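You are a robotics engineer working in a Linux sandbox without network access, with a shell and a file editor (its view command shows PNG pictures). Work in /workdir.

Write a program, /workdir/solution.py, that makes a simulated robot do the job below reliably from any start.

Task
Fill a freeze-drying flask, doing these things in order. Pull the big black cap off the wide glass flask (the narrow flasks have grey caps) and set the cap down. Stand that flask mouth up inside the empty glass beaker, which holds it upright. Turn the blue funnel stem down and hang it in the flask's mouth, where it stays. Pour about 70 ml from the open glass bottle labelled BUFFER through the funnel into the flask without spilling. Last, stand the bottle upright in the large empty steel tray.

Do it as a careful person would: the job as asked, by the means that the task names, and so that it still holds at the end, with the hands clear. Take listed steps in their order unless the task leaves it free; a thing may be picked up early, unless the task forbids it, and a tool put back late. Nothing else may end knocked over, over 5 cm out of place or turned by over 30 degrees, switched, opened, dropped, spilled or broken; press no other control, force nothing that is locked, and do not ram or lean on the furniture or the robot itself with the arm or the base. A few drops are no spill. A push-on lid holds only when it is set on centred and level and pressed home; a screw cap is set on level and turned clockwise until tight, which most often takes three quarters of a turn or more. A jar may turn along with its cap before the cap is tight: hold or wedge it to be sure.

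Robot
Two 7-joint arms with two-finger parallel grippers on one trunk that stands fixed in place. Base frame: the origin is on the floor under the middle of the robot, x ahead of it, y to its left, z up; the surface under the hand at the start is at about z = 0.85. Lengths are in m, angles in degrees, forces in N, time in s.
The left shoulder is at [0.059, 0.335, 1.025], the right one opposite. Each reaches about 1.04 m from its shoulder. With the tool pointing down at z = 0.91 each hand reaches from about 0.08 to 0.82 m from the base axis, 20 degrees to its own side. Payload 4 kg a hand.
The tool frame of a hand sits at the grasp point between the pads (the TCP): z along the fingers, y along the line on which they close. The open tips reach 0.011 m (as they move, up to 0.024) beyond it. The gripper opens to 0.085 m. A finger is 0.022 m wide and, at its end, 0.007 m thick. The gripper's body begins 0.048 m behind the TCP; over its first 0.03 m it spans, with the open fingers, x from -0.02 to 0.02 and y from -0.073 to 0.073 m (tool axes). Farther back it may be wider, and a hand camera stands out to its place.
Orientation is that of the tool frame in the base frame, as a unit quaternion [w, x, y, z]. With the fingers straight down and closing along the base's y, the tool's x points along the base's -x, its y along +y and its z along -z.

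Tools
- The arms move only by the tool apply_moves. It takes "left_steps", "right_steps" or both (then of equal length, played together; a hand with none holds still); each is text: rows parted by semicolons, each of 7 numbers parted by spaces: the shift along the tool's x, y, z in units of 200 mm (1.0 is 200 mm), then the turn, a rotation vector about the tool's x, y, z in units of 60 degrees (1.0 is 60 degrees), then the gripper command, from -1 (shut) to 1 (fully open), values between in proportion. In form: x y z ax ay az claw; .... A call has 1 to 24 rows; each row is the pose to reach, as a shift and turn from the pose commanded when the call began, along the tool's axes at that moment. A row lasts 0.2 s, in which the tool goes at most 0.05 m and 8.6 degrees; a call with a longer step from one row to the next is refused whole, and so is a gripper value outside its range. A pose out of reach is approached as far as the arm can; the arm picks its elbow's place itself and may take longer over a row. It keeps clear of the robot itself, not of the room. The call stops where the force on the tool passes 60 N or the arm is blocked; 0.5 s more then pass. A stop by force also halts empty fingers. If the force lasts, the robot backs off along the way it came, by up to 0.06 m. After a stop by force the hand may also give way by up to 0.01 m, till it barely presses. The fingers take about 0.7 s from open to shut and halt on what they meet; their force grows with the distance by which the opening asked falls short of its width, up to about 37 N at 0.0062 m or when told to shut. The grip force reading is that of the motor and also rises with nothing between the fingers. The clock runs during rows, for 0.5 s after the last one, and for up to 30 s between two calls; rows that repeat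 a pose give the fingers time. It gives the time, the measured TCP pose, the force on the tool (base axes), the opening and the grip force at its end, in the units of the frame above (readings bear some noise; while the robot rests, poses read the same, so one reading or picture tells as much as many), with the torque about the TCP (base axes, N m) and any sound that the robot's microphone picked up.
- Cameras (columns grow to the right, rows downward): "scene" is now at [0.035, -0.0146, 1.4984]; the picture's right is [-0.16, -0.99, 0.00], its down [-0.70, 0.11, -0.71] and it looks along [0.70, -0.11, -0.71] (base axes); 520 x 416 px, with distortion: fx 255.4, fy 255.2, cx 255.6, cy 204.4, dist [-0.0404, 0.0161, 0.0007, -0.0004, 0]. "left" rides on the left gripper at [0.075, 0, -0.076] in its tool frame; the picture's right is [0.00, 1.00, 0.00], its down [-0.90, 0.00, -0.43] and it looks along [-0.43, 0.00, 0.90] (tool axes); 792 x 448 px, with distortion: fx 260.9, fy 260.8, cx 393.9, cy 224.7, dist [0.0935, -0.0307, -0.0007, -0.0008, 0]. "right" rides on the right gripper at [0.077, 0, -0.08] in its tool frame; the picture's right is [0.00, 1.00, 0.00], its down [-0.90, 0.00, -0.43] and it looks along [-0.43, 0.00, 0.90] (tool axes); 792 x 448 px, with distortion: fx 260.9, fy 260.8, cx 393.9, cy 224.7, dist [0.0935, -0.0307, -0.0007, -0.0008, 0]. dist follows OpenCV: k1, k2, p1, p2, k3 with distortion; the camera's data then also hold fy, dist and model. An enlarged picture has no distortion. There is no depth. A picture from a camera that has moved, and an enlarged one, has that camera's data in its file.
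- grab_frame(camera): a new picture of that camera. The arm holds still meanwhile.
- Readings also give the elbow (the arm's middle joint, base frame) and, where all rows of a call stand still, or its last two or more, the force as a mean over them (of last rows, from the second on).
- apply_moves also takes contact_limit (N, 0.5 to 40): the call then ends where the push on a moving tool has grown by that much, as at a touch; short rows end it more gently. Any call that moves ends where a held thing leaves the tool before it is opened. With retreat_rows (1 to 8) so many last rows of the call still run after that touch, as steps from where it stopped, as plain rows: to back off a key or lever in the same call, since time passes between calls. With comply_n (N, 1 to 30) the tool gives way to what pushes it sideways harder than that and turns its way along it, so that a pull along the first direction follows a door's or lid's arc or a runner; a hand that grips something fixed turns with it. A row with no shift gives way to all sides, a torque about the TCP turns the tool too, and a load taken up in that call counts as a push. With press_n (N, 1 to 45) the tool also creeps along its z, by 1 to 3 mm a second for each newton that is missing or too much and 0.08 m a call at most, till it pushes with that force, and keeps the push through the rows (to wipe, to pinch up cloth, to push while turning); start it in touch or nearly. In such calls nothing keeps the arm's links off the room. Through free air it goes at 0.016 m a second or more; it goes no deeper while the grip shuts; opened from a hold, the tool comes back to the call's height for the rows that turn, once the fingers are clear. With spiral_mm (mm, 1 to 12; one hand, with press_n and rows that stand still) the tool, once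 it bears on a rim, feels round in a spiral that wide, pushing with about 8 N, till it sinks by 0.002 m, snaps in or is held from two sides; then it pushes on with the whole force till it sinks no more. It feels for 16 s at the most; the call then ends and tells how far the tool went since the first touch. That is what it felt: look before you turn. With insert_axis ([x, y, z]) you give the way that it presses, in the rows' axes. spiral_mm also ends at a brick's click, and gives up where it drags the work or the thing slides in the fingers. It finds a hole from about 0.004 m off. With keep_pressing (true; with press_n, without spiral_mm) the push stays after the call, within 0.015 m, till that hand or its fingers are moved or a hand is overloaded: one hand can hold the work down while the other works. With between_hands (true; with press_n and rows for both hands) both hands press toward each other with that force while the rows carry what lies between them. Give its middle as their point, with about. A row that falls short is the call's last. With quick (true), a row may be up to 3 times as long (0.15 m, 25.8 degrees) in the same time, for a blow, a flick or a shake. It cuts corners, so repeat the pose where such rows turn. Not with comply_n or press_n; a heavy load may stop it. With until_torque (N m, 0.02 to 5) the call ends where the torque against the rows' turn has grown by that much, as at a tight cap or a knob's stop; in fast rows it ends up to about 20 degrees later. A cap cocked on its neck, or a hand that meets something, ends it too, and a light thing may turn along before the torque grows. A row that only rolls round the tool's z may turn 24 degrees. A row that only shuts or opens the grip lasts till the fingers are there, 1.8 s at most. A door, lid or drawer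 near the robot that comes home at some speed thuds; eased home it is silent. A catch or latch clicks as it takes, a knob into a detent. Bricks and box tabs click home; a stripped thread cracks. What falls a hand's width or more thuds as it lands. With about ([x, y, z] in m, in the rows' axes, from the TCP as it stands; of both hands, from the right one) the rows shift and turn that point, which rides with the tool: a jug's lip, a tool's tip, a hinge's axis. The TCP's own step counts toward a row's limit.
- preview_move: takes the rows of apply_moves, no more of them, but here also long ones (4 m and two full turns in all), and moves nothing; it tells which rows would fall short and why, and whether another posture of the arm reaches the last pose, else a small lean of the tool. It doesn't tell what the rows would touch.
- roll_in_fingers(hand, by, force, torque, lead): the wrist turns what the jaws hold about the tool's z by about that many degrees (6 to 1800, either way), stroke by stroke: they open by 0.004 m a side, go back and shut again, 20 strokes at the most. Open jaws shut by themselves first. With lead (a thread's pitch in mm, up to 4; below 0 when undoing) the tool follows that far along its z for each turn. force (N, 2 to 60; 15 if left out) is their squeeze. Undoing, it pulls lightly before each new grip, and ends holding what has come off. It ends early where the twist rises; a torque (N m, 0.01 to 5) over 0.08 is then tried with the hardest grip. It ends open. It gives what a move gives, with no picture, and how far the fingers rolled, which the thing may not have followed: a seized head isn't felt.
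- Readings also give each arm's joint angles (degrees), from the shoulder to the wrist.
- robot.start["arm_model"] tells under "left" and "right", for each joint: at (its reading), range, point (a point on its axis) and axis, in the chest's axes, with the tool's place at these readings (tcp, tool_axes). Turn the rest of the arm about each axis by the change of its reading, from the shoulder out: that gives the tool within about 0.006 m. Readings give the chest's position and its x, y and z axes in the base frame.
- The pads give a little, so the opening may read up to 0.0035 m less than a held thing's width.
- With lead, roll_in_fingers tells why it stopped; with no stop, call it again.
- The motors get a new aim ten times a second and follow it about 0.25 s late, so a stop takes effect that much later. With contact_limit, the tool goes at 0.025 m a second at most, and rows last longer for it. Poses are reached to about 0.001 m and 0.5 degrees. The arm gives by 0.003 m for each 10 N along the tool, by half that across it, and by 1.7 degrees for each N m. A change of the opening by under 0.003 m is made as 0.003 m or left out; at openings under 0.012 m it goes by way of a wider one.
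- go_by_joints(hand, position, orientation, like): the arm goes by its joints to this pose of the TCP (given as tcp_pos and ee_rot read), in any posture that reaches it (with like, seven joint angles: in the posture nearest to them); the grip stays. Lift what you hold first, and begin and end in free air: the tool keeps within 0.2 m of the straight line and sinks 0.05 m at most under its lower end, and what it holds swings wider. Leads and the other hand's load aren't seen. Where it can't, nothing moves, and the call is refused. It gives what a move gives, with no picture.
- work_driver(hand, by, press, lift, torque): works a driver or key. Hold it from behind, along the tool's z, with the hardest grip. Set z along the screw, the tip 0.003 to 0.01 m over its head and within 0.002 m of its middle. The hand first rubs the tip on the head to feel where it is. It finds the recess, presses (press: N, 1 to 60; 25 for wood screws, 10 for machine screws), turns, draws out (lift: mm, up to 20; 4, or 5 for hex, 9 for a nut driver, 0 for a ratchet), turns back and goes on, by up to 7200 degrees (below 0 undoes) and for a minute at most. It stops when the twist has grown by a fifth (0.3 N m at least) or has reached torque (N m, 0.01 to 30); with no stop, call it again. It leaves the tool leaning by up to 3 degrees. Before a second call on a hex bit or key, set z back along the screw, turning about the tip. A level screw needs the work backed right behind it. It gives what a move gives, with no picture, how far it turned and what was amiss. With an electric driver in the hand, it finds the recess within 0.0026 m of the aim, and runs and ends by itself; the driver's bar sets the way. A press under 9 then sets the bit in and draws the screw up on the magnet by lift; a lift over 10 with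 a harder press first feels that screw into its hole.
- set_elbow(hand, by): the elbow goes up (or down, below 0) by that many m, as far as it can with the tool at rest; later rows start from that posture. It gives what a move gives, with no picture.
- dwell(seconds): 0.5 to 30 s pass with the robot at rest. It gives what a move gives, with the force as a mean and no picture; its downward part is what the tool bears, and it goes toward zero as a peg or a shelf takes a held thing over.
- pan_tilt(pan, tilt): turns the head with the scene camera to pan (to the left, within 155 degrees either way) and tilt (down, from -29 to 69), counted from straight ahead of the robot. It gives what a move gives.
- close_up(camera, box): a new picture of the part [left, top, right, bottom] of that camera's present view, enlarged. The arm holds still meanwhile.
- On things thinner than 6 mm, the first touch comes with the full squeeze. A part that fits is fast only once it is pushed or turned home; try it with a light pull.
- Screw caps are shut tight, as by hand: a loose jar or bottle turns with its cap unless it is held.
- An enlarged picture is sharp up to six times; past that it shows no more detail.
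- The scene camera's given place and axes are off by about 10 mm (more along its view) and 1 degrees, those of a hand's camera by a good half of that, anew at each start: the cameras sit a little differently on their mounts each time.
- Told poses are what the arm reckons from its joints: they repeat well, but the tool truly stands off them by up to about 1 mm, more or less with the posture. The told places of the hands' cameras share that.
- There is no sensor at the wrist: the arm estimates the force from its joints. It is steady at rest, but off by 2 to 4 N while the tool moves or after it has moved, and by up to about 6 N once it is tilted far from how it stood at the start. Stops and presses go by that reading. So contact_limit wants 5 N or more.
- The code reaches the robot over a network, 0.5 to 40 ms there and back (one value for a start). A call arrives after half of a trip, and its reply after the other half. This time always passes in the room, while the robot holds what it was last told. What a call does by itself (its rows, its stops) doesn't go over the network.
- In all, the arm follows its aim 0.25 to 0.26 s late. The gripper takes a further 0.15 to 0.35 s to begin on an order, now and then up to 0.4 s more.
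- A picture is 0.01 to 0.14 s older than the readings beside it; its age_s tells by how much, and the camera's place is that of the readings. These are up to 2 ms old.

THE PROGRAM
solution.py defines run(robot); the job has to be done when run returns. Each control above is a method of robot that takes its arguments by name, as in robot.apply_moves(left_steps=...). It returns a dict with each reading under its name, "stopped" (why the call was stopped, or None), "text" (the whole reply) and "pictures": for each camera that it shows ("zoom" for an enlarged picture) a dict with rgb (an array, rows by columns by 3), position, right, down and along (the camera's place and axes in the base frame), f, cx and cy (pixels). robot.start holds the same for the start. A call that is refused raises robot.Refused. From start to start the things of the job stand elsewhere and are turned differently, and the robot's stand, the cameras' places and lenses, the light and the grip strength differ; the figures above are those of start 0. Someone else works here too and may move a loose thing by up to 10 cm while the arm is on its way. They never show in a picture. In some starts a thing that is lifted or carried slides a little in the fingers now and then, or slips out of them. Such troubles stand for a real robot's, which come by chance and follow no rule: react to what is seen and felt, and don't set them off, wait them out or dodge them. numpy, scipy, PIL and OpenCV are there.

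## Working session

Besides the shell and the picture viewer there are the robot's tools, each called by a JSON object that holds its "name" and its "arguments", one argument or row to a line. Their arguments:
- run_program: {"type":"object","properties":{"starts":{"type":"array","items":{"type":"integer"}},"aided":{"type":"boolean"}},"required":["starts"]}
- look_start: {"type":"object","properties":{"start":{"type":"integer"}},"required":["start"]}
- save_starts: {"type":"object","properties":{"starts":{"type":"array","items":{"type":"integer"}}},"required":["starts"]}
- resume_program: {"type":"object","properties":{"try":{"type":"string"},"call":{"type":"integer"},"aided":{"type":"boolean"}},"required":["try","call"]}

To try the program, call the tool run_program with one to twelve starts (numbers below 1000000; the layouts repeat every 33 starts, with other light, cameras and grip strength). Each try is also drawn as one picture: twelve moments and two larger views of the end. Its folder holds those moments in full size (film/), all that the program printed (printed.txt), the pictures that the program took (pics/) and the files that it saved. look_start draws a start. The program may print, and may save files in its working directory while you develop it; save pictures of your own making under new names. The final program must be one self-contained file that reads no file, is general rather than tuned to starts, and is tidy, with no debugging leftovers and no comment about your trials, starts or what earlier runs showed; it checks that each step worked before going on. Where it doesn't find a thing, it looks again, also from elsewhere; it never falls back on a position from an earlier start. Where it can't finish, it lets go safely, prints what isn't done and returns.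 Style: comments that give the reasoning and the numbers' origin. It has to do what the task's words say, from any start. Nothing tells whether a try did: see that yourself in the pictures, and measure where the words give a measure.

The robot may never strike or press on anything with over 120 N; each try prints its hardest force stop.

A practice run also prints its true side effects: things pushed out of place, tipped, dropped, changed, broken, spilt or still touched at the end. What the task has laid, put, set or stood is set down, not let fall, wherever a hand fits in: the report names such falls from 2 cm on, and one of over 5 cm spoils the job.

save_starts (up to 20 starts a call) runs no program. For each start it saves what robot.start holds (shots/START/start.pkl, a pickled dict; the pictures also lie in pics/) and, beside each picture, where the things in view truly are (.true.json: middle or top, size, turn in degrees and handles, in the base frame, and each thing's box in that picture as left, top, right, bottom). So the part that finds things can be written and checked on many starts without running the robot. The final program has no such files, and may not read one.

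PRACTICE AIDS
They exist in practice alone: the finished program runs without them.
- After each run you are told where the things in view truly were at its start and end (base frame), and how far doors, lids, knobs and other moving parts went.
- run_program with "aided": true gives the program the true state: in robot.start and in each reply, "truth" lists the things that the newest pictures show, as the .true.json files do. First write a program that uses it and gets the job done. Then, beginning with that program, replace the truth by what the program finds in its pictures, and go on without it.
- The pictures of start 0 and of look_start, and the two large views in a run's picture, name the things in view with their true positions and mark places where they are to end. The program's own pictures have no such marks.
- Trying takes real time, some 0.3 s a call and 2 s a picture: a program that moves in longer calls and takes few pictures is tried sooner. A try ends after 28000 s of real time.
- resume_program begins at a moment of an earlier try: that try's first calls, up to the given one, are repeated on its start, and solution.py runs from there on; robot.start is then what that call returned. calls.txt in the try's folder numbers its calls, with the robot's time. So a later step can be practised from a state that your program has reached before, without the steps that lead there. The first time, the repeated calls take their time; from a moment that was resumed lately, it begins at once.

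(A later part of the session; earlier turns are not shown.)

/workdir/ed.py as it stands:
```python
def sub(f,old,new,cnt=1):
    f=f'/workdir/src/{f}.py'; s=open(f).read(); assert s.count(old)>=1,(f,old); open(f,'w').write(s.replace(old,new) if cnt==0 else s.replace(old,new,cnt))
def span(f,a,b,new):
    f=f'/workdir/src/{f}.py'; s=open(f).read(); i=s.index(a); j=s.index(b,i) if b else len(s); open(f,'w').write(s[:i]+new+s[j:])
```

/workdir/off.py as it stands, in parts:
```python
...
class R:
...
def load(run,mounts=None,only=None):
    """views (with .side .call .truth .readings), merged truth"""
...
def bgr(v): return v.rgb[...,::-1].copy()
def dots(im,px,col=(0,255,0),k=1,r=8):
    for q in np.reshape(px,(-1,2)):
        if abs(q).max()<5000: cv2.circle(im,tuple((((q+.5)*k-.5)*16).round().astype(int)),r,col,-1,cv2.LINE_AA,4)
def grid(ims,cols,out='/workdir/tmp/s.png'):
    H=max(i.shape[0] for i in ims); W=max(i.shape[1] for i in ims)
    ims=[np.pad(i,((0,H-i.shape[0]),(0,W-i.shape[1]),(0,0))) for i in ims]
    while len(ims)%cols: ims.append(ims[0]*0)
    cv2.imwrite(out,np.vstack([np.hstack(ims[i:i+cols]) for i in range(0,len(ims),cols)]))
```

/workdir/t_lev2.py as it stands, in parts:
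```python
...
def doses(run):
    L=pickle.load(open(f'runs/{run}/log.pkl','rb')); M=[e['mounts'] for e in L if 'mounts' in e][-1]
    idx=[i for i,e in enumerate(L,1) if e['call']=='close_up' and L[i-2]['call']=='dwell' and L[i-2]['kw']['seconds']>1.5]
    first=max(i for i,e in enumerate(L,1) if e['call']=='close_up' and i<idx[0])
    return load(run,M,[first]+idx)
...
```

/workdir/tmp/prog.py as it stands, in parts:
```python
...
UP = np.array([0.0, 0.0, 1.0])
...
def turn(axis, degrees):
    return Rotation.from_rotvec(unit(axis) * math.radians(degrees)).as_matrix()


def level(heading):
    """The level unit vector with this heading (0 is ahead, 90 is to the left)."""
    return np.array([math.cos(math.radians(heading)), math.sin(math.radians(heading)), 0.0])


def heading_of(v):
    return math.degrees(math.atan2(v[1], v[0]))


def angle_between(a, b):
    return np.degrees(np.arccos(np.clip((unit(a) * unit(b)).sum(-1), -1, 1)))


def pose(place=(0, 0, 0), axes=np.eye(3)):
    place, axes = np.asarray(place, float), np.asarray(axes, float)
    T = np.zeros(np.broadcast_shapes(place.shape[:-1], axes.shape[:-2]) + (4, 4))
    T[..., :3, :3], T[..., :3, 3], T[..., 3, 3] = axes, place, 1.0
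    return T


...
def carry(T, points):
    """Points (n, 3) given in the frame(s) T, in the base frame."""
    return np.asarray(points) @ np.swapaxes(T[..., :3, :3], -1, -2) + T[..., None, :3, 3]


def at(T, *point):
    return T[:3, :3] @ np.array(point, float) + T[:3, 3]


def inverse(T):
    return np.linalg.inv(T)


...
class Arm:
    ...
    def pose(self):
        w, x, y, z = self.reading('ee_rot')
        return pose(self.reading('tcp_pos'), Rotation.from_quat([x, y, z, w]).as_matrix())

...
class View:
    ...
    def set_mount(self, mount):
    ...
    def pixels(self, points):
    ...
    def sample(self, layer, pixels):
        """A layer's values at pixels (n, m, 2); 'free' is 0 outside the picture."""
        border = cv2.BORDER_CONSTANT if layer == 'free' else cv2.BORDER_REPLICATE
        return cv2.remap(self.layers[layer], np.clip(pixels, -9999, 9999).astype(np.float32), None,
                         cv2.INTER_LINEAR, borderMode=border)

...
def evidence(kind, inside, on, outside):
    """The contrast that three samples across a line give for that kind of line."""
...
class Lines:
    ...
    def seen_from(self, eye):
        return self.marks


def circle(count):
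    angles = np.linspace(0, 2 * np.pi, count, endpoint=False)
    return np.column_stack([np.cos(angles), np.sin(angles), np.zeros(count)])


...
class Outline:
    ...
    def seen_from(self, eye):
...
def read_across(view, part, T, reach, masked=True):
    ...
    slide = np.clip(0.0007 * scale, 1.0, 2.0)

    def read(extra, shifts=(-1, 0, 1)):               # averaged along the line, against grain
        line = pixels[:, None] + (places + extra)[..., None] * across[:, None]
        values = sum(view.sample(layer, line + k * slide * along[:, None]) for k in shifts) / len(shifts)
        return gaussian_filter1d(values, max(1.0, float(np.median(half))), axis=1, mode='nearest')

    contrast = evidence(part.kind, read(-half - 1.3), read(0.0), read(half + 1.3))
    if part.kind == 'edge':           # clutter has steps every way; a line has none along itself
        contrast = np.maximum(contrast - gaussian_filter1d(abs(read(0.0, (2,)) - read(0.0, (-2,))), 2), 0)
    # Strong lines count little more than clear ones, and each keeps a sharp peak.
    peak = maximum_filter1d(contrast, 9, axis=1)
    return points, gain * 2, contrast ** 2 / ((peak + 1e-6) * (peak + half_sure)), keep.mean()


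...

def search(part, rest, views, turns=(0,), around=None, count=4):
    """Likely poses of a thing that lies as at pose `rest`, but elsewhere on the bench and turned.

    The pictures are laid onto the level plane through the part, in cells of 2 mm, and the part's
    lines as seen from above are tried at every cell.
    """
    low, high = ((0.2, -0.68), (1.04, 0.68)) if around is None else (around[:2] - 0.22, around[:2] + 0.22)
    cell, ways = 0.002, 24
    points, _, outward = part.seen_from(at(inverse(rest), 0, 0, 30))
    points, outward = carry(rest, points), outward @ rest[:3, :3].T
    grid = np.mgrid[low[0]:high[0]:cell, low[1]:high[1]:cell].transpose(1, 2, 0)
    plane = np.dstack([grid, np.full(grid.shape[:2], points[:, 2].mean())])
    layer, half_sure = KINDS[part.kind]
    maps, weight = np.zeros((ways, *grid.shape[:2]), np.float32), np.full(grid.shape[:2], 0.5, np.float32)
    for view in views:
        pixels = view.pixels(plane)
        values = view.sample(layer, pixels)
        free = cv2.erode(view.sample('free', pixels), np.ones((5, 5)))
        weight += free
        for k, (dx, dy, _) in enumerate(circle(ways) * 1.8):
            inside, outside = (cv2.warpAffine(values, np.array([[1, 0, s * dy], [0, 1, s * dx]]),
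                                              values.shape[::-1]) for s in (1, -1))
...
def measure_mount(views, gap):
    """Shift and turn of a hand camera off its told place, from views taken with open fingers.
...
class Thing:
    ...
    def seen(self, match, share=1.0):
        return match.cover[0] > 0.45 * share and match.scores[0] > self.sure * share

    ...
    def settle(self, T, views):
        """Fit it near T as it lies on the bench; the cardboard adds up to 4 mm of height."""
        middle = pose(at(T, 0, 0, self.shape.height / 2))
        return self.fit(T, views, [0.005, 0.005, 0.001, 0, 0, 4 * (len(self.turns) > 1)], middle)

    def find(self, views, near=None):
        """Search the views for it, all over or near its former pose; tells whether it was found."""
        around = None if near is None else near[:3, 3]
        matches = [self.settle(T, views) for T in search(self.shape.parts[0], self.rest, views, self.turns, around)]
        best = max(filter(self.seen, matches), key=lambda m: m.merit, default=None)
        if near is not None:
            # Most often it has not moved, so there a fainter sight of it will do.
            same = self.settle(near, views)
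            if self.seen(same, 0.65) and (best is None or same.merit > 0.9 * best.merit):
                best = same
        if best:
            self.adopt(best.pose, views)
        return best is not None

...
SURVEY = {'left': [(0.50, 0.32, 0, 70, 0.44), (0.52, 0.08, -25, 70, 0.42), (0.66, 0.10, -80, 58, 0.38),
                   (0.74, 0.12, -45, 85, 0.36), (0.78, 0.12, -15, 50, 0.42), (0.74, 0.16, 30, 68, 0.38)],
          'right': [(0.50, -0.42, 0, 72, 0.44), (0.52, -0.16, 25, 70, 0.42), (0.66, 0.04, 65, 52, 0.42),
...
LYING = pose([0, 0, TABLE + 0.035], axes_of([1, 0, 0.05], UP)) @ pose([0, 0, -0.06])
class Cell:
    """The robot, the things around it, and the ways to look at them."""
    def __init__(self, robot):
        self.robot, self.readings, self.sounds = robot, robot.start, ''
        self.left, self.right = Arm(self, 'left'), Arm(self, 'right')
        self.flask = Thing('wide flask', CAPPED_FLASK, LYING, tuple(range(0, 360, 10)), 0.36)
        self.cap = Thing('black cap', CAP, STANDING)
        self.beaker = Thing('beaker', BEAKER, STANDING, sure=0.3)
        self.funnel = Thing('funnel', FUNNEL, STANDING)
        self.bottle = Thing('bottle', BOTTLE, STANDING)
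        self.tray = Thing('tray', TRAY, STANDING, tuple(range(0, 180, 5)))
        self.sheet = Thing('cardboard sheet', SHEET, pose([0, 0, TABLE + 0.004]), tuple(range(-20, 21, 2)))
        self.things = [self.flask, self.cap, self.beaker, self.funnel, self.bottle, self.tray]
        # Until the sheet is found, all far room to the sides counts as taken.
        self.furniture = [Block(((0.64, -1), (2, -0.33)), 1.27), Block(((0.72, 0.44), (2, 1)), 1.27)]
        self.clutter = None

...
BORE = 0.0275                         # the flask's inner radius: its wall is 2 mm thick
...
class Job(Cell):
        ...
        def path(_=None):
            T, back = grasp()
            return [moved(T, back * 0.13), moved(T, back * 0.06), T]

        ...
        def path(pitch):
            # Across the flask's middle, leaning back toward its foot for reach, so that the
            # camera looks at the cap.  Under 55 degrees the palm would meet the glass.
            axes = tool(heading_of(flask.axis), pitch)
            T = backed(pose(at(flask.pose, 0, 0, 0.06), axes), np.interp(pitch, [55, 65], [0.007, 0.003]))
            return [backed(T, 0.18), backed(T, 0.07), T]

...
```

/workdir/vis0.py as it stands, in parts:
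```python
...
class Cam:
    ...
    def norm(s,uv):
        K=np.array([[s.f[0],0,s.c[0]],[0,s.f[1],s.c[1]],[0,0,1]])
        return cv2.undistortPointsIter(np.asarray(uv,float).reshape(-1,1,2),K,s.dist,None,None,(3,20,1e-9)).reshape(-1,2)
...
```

```bash
cd /workdir && cat > tmp/r6.py <<'E'
import sys; sys.path.insert(0,'/workdir')
from off import *
run='015_start6'
L=pickle.load(open(f'runs/{run}/log.pkl','rb')); M=[e['mounts'] for e in L if 'mounts' in e][-1]
V,T=load(run,M,range(31)); job=Job(R(L[0]['reply'])); t=job.flask
T0=pose([.81,.07,0],turn(UP,-26))@LYING
m=t.settle(T0,V); print(m.scores,m.cover,at(m.pose,0,0,.06),M)
ms=[t.settle(X,V) for X in search(t.shape.parts[0],t.rest,V,t.turns,None,count=20)]
for q in ms: print(at(q.pose,0,0,.06).round(3),round(heading_of(q.pose[:3,2])),q.scores.round(2),round(q.merit,2))
ims=[]
for v in V:
    c=v.pixels(at(m.pose,0,0,.11))
    if not(0<c[0]<792 and 0<c[1]<448): continue
    k=3; A=np.array([[k,0,200-k*c[0]],[0,k,150-k*c[1]]]); im=cv2.warpAffine(bgr(v),A,(400,300),flags=cv2.INTER_CUBIC)
    for p in t.shape.parts: dots(im,v.pixels(carry(m.pose,p.seen_from(at(inverse(m.pose),*v.eye))[0]))@A[:,:2].T+A[:,2],r=10)
    ims.append(im)
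grid(ims,3)
E
python tmp/r6.py
```

```text
[0.4647 0.3114] [7.6574 8.7369] [0.8095 0.0688 0.8859] {'left': array([-0.0015,  0.0049, -0.0002, -0.0004, -0.0031,  0.0092]), 'right': array([ 0.0025,  0.0027,  0.0041, -0.0091, -0.0026, -0.0072])}
[1.025 0.227 0.883] -171 [0.22 0.26] 0.67
[0.76  0.092 0.884] 99 [0.27 0.1 ] 0.64
[1.04  0.185 0.885] -172 [0.28 0.25] 0.77
[0.741 0.092 0.885] 88 [0.29 0.09] 0.64
[0.812 0.176 0.885] -176 [0.22 0.15] 0.59
[0.701 0.201 0.884] -41 [0.27 0.11] 0.64
[0.804 0.203 0.884] -146 [0.27 0.13] 0.65
[0.937 0.064 0.886] -160 [0.3 0.3] 0.86
[0.916 0.022 0.885] 158 [0.34 0.17] 0.82
[0.81  0.069 0.886] -26 [0.48 0.31] 1.22
[0.961 0.059 0.883] 81 [0.26 0.2 ] 0.68
[0.921 0.258 0.886] -34 [0.24 0.09] 0.55
[1.035 0.195 0.884] 177 [0.24 0.22] 0.67
[1.036 0.162 0.884] -151 [0.25 0.26] 0.73
[0.936 0.048 0.885] -176 [0.28 0.27] 0.8
[0.736 0.204 0.885] -85 [0.24 0.15] 0.61
[0.813 0.096 0.885] -54 [0.24 0.18] 0.65
[0.788 0.21  0.883] -135 [0.26 0.13] 0.64
[0.888 0.228 0.885] -13 [0.21 0.25] 0.65
[0.907 0.003 0.885] 138 [0.28 0.18] 0.72
```

View /workdir/tmp/s.png

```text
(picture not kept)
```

```bash
cd /workdir && cat t_rank.py; ls -d runs/*/ | tr '\n' ' '; ls runs/*/log.pkl | tr '\n' ' '
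```

```text
from off import *
import time
for run in sys.argv[1:]:
    V,T=load(run); M={}
    for side in('left','right'):
        vs=[v for v in V if v.side==side][:6]; M[side]=measure_mount(vs,vs[0].gap)
    V=[v for v in V if v.side=='left'][:6]+[v for v in V if v.side=='right'][:6]
    c=Cell(R({})); out=[]
    for th,nm in((c.beaker,'lab beaker'),(c.bottle,'lab bottle'),(c.funnel,'funnel'),(c.tray,'steel instrument tray'),(c.flask,'wide glass flask'),(c.sheet,'s')):
        tc=np.array(T[nm]['centre'][:2]) if nm!='s' else np.array(T['wide glass flask']['centre'][:2])-[.76-.572,.07+.24]
        r=[]
        for vs in (V,V[:6],V[6:]):
            C=search(th.shape.parts[0],th.rest,vs,th.turns,count=6)
            d=[np.linalg.norm(at(x,0,0,.06 if th is c.flask else 0)[:2]-tc) for x in C]
            r.append(next((i for i,x in enumerate(d) if x<.018),'-'))
        out.append(f'{nm[-6:]} {r}')
    print(run,' | '.join(out))
runs/003_start0/ runs/004_start0/ runs/005_start0/ runs/006_start0/ runs/007_start0/ runs/008_start0/ runs/009_start0/ runs/010_start0/ runs/011_start0/ runs/011_start1/ runs/011_start2/ runs/011_start3/ runs/011_start4/ runs/011_start5/ runs/012_start0/ runs/013_start0/ runs/014_start0/ runs/014_start1/ runs/014_start2/ runs/015_start3/ runs/015_start4/ runs/015_start5/ runs/015_start6/ runs/004_start0/log.pkl runs/005_start0/log.pkl runs/006_start0/log.pkl runs/007_start0/log.pkl runs/008_start0/log.pkl runs/009_start0/log.pkl runs/010_start0/log.pkl runs/011_start0/log.pkl runs/011_start1/log.pkl runs/011_start2/log.pkl runs/011_start3/log.pkl runs/011_start4/log.pkl runs/011_start5/log.pkl runs/012_start0/log.pkl runs/013_start0/log.pkl runs/014_start0/log.pkl runs/014_start1/log.pkl runs/014_start2/log.pkl runs/015_start3/log.pkl runs/015_start4/log.pkl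 runs/015_start5/log.pkl runs/015_start6/log.pkl 
```

```bash
cd /workdir && python - <<'E'
from ed import *
span('p3',"    maps, weight = np.zeros((ways","    if part.kind == 'edge':\n        maps -=","""    pixels = [view.pixels(plane) for view in views]
    values = np.array([view.sample(layer, p) for view, p in zip(views, pixels)])
    frees = np.array([cv2.erode(view.sample('free', p), np.ones((5, 5))) for view, p in zip(views, pixels)])
    if part.kind in ('dark', 'blue'):
        # A solid body stands out of the plane, each view showing it over other cells.  Those
        # that it covers in all views are its cross-section.
        sign = 1 if part.kind == 'dark' else -1
        values = sign * np.where(frees > 0.99, sign * values, -9).max(0, keepdims=True)
        frees = cv2.erode((frees > 0.99).any(0).astype(np.float32), np.ones((5, 5)))[None]
    maps, weight = np.zeros((ways, *grid.shape[:2]), np.float32), frees.sum(0) + 0.5
    for on, free in zip(values, frees):
        for k, (dx, dy, _) in enumerate(circle(ways) * 1.8):
            inside, outside = (cv2.warpAffine(on, np.array([[1, 0, s * dy], [0, 1, s * dx]]), on.shape[::-1])
                               for s in (1, -1))
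            contrast = evidence(part.kind, inside, on, outside)
            maps[k] += cv2.dilate(contrast / (contrast + half_sure), np.ones((2, 2))) * free
""")
E
cat > t_rank.py <<'E'
from off import *
import time
def survey_views(run):
    V,T=load(run,None,range(40)); f=f'tmp/mount_{run}.pkl'
    V=[v for v in V if v.side=='left'][:6]+[v for v in V if v.side=='right'][:6]
    if not os.path.exists(f): pickle.dump({s:measure_mount([v for v in V if v.side==s],.0852) for s in('left','right')},open(f,'wb'))
    M=pickle.load(open(f,'rb'))
    for v in V: v.set_mount(M[v.side])
    return V,T
if __name__=='__main__':
  for run in sys.argv[1:]:
    run=os.path.basename(run); V,T=survey_views(run)
    c=Cell(R({})); out=[]
    for th,nm in((c.funnel,'funnel'),(c.flask,'wide glass flask')):
        tc=np.array(T[nm]['centre'][:2]) if nm!='s' else np.array(T['wide glass flask']['centre'][:2])-[.76-.572,.07+.24]
        r=[]
        for vs in (V,V[:6],V[6:],V[3:4],V[9:10],V[2:5]):
            C=search(th.shape.parts[0],th.rest,vs,th.turns,count=20)
            d=[np.linalg.norm(at(x,0,0,.06 if th is c.flask else 0)[:2]-tc) for x in C]
            r.append(next((i for i,x in enumerate(d) if x<.018),'-'))
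        out.append(f'{nm[-6:]} {r}')
    print(run,' | '.join(out))
E
(python t_rank.py runs/011* > tmp/a.txt &  python t_rank.py runs/014* runs/015* > tmp/b.txt; wait); cat tmp/a.txt tmp/b.txt
```

```text
011_start0 funnel [0, 0, 0, '-', '-', 0] |  flask [0, 0, 0, 0, '-', 0]
011_start1 funnel [0, 0, 0, '-', '-', 1] |  flask [0, 0, 0, '-', '-', '-']
011_start2 funnel [0, 0, 0, '-', '-', 0] |  flask [0, 0, 0, 0, '-', 0]
011_start3 funnel [0, 0, 0, '-', 0, 0] |  flask [0, 0, 1, 0, 18, 1]
011_start4 funnel [0, 0, 0, '-', '-', 0] |  flask [0, 0, 5, 0, 12, 1]
011_start5 funnel [0, 0, 0, 0, 0, 0] |  flask [1, 0, 3, 0, '-', 0]
014_start0 funnel ['-', '-', '-', '-', '-', '-'] |  flask ['-', '-', '-', '-', '-', '-']
014_start1 funnel ['-', '-', '-', '-', '-', '-'] |  flask ['-', '-', '-', '-', '-', '-']
014_start2 funnel ['-', '-', '-', '-', '-', '-'] |  flask ['-', '-', '-', '-', '-', '-']
015_start3 funnel ['-', '-', '-', '-', '-', '-'] |  flask ['-', '-', '-', '-', '-', '-']
015_start4 funnel ['-', '-', '-', '-', '-', '-'] |  flask ['-', '-', '-', '-', '-', '-']
015_start5 funnel ['-', '-', '-', '-', '-', '-'] |  flask ['-', '-', '-', '-', '-', '-']
015_start6 funnel [0, 0, 0, '-', 0, 0] |  flask [1, 1, 17, '-', '-', 19]
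```

```bash
cd /workdir && sed -i 's/    return V,T$/    return V,V[-1].truth/' t_rank.py && (python t_rank.py runs/014* > tmp/a.txt &  python t_rank.py runs/015* > tmp/b.txt; wait); cat tmp/a.txt tmp/b.txt; cat > tmp/h.py <<'E'
import sys; sys.path.insert(0,'/workdir')
from t_rank import *
ims=[]
for run in('015_start6','011_start5'):
  V,T=survey_views(run)
  g=np.mgrid[.6:1.05:.002,-.15:.45:.002].transpose(1,2,0)
  for vs in(V,V[6:],V[3:4]):
    pl=np.dstack([g,np.full(g.shape[:2],.889)]); px=[v.pixels(pl) for v in vs]
    val=np.array([v.sample('grey',p) for v,p in zip(vs,px)]); fr=np.array([v.sample('free',p) for v,p in zip(vs,px)])
    h=np.where(fr>.99,val,0).max(0); ims.append(cv2.resize(cv2.cvtColor(np.clip((h-3.2)*120,0,255).astype(np.uint8)[::-1,::-1],8),None,fx=1.4,fy=1.4))
grid(ims,3)
E
python tmp/h.py
```

```text
014_start0 funnel [0, 0, 0, '-', 0, 1] |  flask [0, 0, 0, 0, 2, 0]
014_start1 funnel [0, 0, 0, '-', 1, 1] |  flask [0, 3, 0, '-', 2, '-']
014_start2 funnel [0, 0, 0, '-', 5, 0] |  flask [0, 0, 0, 0, 0, 1]
015_start3 funnel [0, 0, 0, '-', 0, 0] |  flask [1, 0, 0, 0, 2, 0]
015_start4 funnel [0, 0, 0, '-', 3, 0] |  flask [0, 0, 0, 0, 12, 0]
015_start5 funnel [0, 0, 0, 0, 0, 0] |  flask [1, 0, 0, 0, 5, 0]
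015_start6 funnel [0, 0, 0, '-', 0, 0] |  flask [1, 1, 17, '-', '-', 19]
```

View /workdir/tmp/s.png

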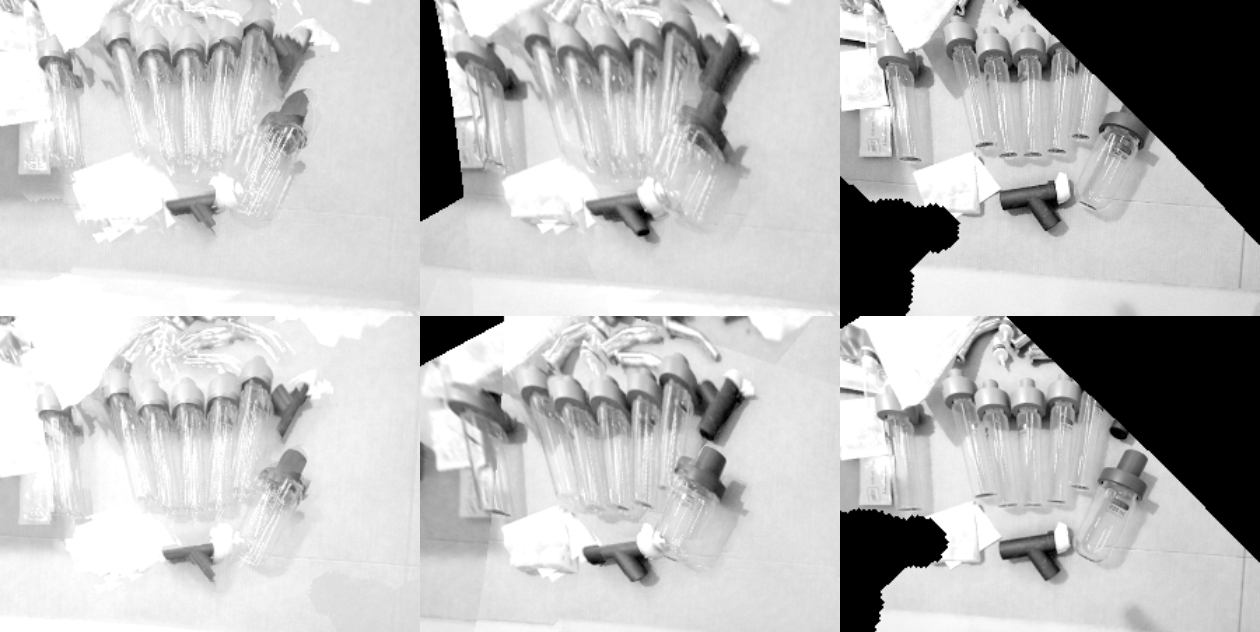

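```bash
cd /workdir && python - <<'E'
from ed import *
span('p3',"        # A solid body stands out","    maps, weight =","""        # A solid body stands out of the plane, each view showing it over other cells.  Those that
        # it covers in all views, bar a quarter for glints, are its cross-section.
        sign, count = (-1 if part.kind == 'dark' else 1), (frees > 0.99).sum(0, keepdims=True)
        ranked = np.sort(np.where(frees > 0.99, sign * values, 9), axis=0)
        values = sign * np.take_along_axis(ranked, count // 4, 0)
        frees = cv2.erode((count[0] > 0).astype(np.float32), np.ones((5, 5)))[None]
""")
E
cat >> t_rank.py <<'E'
    th=c.flask; ms=[th.settle(x,V) for x in search(th.shape.parts[0],th.rest,V,th.turns,count=12)]
    ok=[np.linalg.norm(at(m.pose,0,0,.06)[:2]-tc)<.006 for m in ms]
    print('     true',max([(round(m.merit,2),m.scores.round(2).tolist()) for m,o in zip(ms,ok) if o],default=0),'false',max((round(m.merit,2),m.scores.round(2).tolist()) for m,o in zip(ms,ok) if not o))
E
(python t_rank.py runs/011* > tmp/a.txt &  python t_rank.py runs/014* runs/015* > tmp/b.txt; wait); cat tmp/a.txt tmp/b.txt
```

```text
Traceback (most recent call last):
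  File "/workdir/t_rank.py", line 18, in <module>
    C=search(th.shape.parts[0],th.rest,vs,th.turns,count=20)
  File "/workdir/tmp/prog.py", line 879, in search
    for _ in range(count):
             ~~~~~^^^^^^^
TypeError: only integer scalar arrays can be converted to a scalar index
Traceback (most recent call last):
  File "/workdir/t_rank.py", line 18, in <module>
    C=search(th.shape.parts[0],th.rest,vs,th.turns,count=20)
  File "/workdir/tmp/prog.py", line 879, in search
    for _ in range(count):
             ~~~~~^^^^^^^
TypeError: only integer scalar arrays can be converted to a scalar index
```

```bash
cd /workdir && python - <<'E'
from ed import *
sub('p3',"sign, count = (-1","sign, sights = (-1")
sub('p3',"ranked, count // 4","ranked, sights // 4")
sub('p3',"(count[0] > 0)","(sights[0] > 0)")
E
(python t_rank.py runs/011* > tmp/a.txt &  python t_rank.py runs/014* runs/015* > tmp/b.txt; wait); cat tmp/a.txt tmp/b.txt
```

```text
011_start0 funnel [0, 0, 0, '-', '-', 0] |  flask [0, 0, 0, 0, '-', 0]
     true (np.float64(1.22), [0.49, 0.29]) false (np.float64(0.78), [0.29, 0.23])
011_start1 funnel [0, 0, 0, '-', '-', 1] |  flask [0, 0, 0, '-', '-', '-']
     true (np.float64(1.27), [0.49, 0.33]) false (np.float64(0.72), [0.28, 0.2])
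011_start2 funnel [0, 0, 0, '-', '-', 0] |  flask [0, 0, 0, 0, '-', 0]
     true (np.float64(1.32), [0.51, 0.33]) false (np.float64(0.75), [0.29, 0.19])
011_start3 funnel [0, 0, 0, '-', 0, 0] |  flask [0, 0, 2, 0, 18, 1]
     true (np.float64(1.32), [0.51, 0.35]) false (np.float64(0.8), [0.31, 0.2])
011_start4 funnel [0, 0, 0, '-', '-', 0] |  flask [0, 0, 5, 0, 12, 1]
     true (np.float64(1.3), [0.51, 0.33]) false (np.float64(0.71), [0.24, 0.27])
011_start5 funnel [0, 0, 0, 0, 0, 0] |  flask [0, 0, 7, 0, '-', 0]
     true (np.float64(1.23), [0.47, 0.32]) false (np.float64(0.71), [0.3, 0.14])
014_start0 funnel [0, 0, 0, '-', 0, 1] |  flask [0, 0, 3, 0, 2, 0]
     true (np.float64(1.07), [0.45, 0.19]) false (np.float64(0.77), [0.28, 0.24])
014_start1 funnel [0, 0, 0, '-', 1, 1] |  flask [1, 1, 2, '-', 2, '-']
     true (np.float64(1.22), [0.47, 0.31]) false (np.float64(0.75), [0.29, 0.2])
014_start2 funnel [0, 0, 0, '-', 5, 0] |  flask [0, 0, 0, 0, 0, 1]
     true (np.float64(1.33), [0.53, 0.31]) false (np.float64(0.76), [0.29, 0.21])
015_start3 funnel [0, 0, 0, '-', 0, 0] |  flask [0, 0, 7, 0, 2, 0]
     true (np.float64(1.29), [0.51, 0.31]) false (np.float64(0.8), [0.28, 0.27])
015_start4 funnel [0, 0, 0, '-', 3, 0] |  flask [0, 0, 6, 0, 12, 0]
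     true (np.float64(1.33), [0.52, 0.33]) false (np.float64(0.82), [0.31, 0.22])
015_start5 funnel [0, 0, 0, 0, 0, 0] |  flask [0, 0, 4, 0, 5, 0]
     true (np.float64(1.18), [0.46, 0.29]) false (np.float64(0.8), [0.27, 0.29])
015_start6 funnel [0, 0, 0, '-', 0, 0] |  flask [6, 9, '-', '-', '-', 19]
     true (np.float64(1.22), [0.47, 0.31]) false (np.float64(0.77), [0.28, 0.25])
```

```bash
cd /workdir && python - <<'E'
from ed import *
span('p3',"        # A solid body stands out","    maps, weight =","""        # A solid body stands out of the plane, so each view shows it over other cells.  Those
        # that it covers in all views are its cross-section.
        sign = 1 if part.kind == 'dark' else -1
        values = sign * np.where(frees > 0.99, sign * values, -9).max(0, keepdims=True)
        frees = cv2.erode((frees > 0.99).any(0).astype(np.float32), np.ones((5, 5)))[None]
""")
sub('p3',"around=None, count=4):","around=None, count=20):")
span('p4',"        around = None if near","        if best:\n","""        guesses = search(self.shape.parts[0], self.rest, views, self.turns, None if near is None else near[:3, 3])
        same = None if near is None else self.settle(near, views)
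        for batch in (guesses[:4], guesses[4:])[:1 + (len(views) > 2)]:
            best = max(filter(self.seen, (self.settle(T, views) for T in batch)), key=lambda m: m.merit, default=None)
            # Most often it has not moved, so there a fainter sight of it will do.
            if same and self.seen(same, 0.65) and (best is None or same.merit > 0.9 * best.merit):
                best = same
            if best:
                break
""")
sub('p5',"(0.74, 0.12, -45, 85, 0.36)","(0.78, 0.08, -45, 78, 0.36)")
sub('p5',"tuple(range(0, 360, 10)), 0.36)","tuple(range(0, 360, 10)), 0.39)")
E
cat > t_lev4.py <<'E'
from t_lev2 import *
def disc(empty,now,foot,R=BORE):
    heights=np.arange(0.005,0.075,0.00025); facing=heading_of(empty.eye-foot); best=None
    arcs=np.array([level(facing+a) for a in [*range(-50,51,2),*range(130,231,2)]])
    for aside in np.arange(-0.005,0.0055,0.001):
        pts=foot+aside*level(facing+90)+heights[:,None,None]*UP+R*arcs
        ch=now.sample('grey',now.pixels(pts))-empty.sample('grey',empty.pixels(pts))
        st=sum(gaussian_filter1d(ch,s,axis=0,order=1)*s*1.25 for s in(2.5,6))
        front=np.median(-st[:,:51],1); back=np.median(st[:,51:],1)
        both=np.sqrt(np.maximum(front,0)*maximum_filter1d(np.maximum(back,0),25))
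        i=both.argmax(); lo=max(i-12,0); j=lo+back[lo:i+13].argmax()
        if best is None or both[i]>best[0]: best=(both[i],front[i],back[j],heights[i]*1000,heights[j]*1000,aside*1000)
    return np.round(best,2)
if __name__=='__main__':
  for run in sys.argv[1:]:
    V,T=doses(run); c=np.array([*T['wide glass flask']['centre'][:2],.854])
    print(run,'elev %.0f dist %.2f'%(90-angle_between(V[0].eye-c-UP*.03,UP),np.linalg.norm(V[0].eye-c)))
    for k,v in enumerate(V[6:],6): print('  ',k,disc(V[0],v,c))
E
python t_lev4.py 015_start3 015_start4 015_start5 014_start0 014_start1 014_start2
```

```text
015_start3 elev 30 dist 0.40
   6 [ 0.01  0.    0.02 63.75 64.5  -3.  ]
   7 [ 0.01  0.01  0.01 11.75  8.75 -2.  ]
   8 [ 0.03  0.1   0.01 10.75  8.5  -1.  ]
   9 [ 0.15  0.18  0.13 19.5  20.   -1.  ]
   10 [ 0.16  0.13  0.2  28.   30.25 -1.  ]
   11 [ 0.21  0.26  0.17 33.25 35.25 -1.  ]
   12 [ 0.25  0.33  0.19 34.5  34.75 -1.  ]
015_start4 elev 30 dist 0.41
   6 [ 0.01  0.01  0.02 69.5  69.75 -5.  ]
   7 [ 0.01  0.01  0.01 66.75 64.5  -2.  ]
   8 [ 0.14  0.23  0.09 12.25 14.75 -1.  ]
   9 [ 0.21  0.17  0.27 27.75 29.75 -1.  ]
   10 [ 0.23  0.22  0.25 35.   37.5  -1.  ]
   11 [ 0.2   0.17  0.24 41.5  43.75 -1.  ]
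   12 [ 0.21  0.23  0.19 48.75 48.5  -1.  ]
   13 [ 0.22  0.19  0.25 50.75 53.   -1.  ]
   14 [ 0.19  0.18  0.2  52.   54.25 -1.  ]
   15 [ 0.19  0.18  0.2  52.75 55.   -1.  ]
   16 [ 0.19  0.17  0.21 53.75 56.    0.  ]
015_start5 elev 30 dist 0.39
   6 [ 0.    0.    0.01 63.   64.    0.  ]
   7 [ 0.01  0.    0.02 63.25 62.5  -4.  ]
   8 [ 0.16  0.3   0.09 12.   13.5   3.  ]
   9 [ 0.21  0.17  0.26 25.   26.25  2.  ]
   10 [ 0.24  0.21  0.27 34.25 35.    2.  ]
   11 [ 0.2   0.22  0.18 39.75 41.5   2.  ]
   12 [ 0.21  0.31  0.14 46.25 45.75  2.  ]
   13 [ 0.18  0.25  0.14 49.   48.75  2.  ]
   14 [ 0.18  0.23  0.13 49.75 49.75  2.  ]
   15 [ 0.18  0.18  0.17 49.75 52.    3.  ]
   16 [ 0.17  0.17  0.17 49.75 52.    2.  ]
014_start0 elev 52 dist 0.42
   6 [ 0.01  0.01  0.01 13.75 15.25  2.  ]
   7 [ 0.01  0.01  0.01 13.25 15.75  3.  ]
   8 [ 0.08  0.12  0.05 15.5  12.5   2.  ]
   9 [ 0.12  0.18  0.08 12.75 12.75  1.  ]
   10 [ 0.09  0.18  0.05 12.75 12.5   1.  ]
   11 [ 0.09  0.11  0.08 36.75 39.75  1.  ]
   12 [ 0.09  0.18  0.05 13.   12.75  1.  ]
014_start1 elev 52 dist 0.41
   6 [ 0.01  0.01  0.02 20.75 22.25 -2.  ]
   7 [ 0.01  0.01  0.01 22.   22.5  -5.  ]
   8 [ 0.02  0.08  0.01 17.   16.25  0.  ]
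   9 [ 0.05  0.1   0.03 15.25 13.25  4.  ]
   10 [ 0.1   0.14  0.07 26.75 29.75  1.  ]
   11 [ 0.08  0.12  0.05 33.75 36.75  2.  ]
   12 [ 0.1   0.12  0.09 34.25 35.75  1.  ]
014_start2 elev 42 dist 0.48
   6 [ 0.01  0.01  0.02 50.25 52.    4.  ]
   7 [ 0.02  0.04  0.01 27.75 27.75  3.  ]
   8 [ 0.11  0.26  0.05 11.75  9.75  1.  ]
   9 [ 0.17  0.17  0.18 27.25 30.    1.  ]
   10 [ 0.12  0.14  0.1  34.75 37.5   1.  ]
   11 [ 0.11  0.14  0.09 43.5  46.5   1.  ]
   12 [ 0.15  0.19  0.13 44.5  42.75  0.  ]
```

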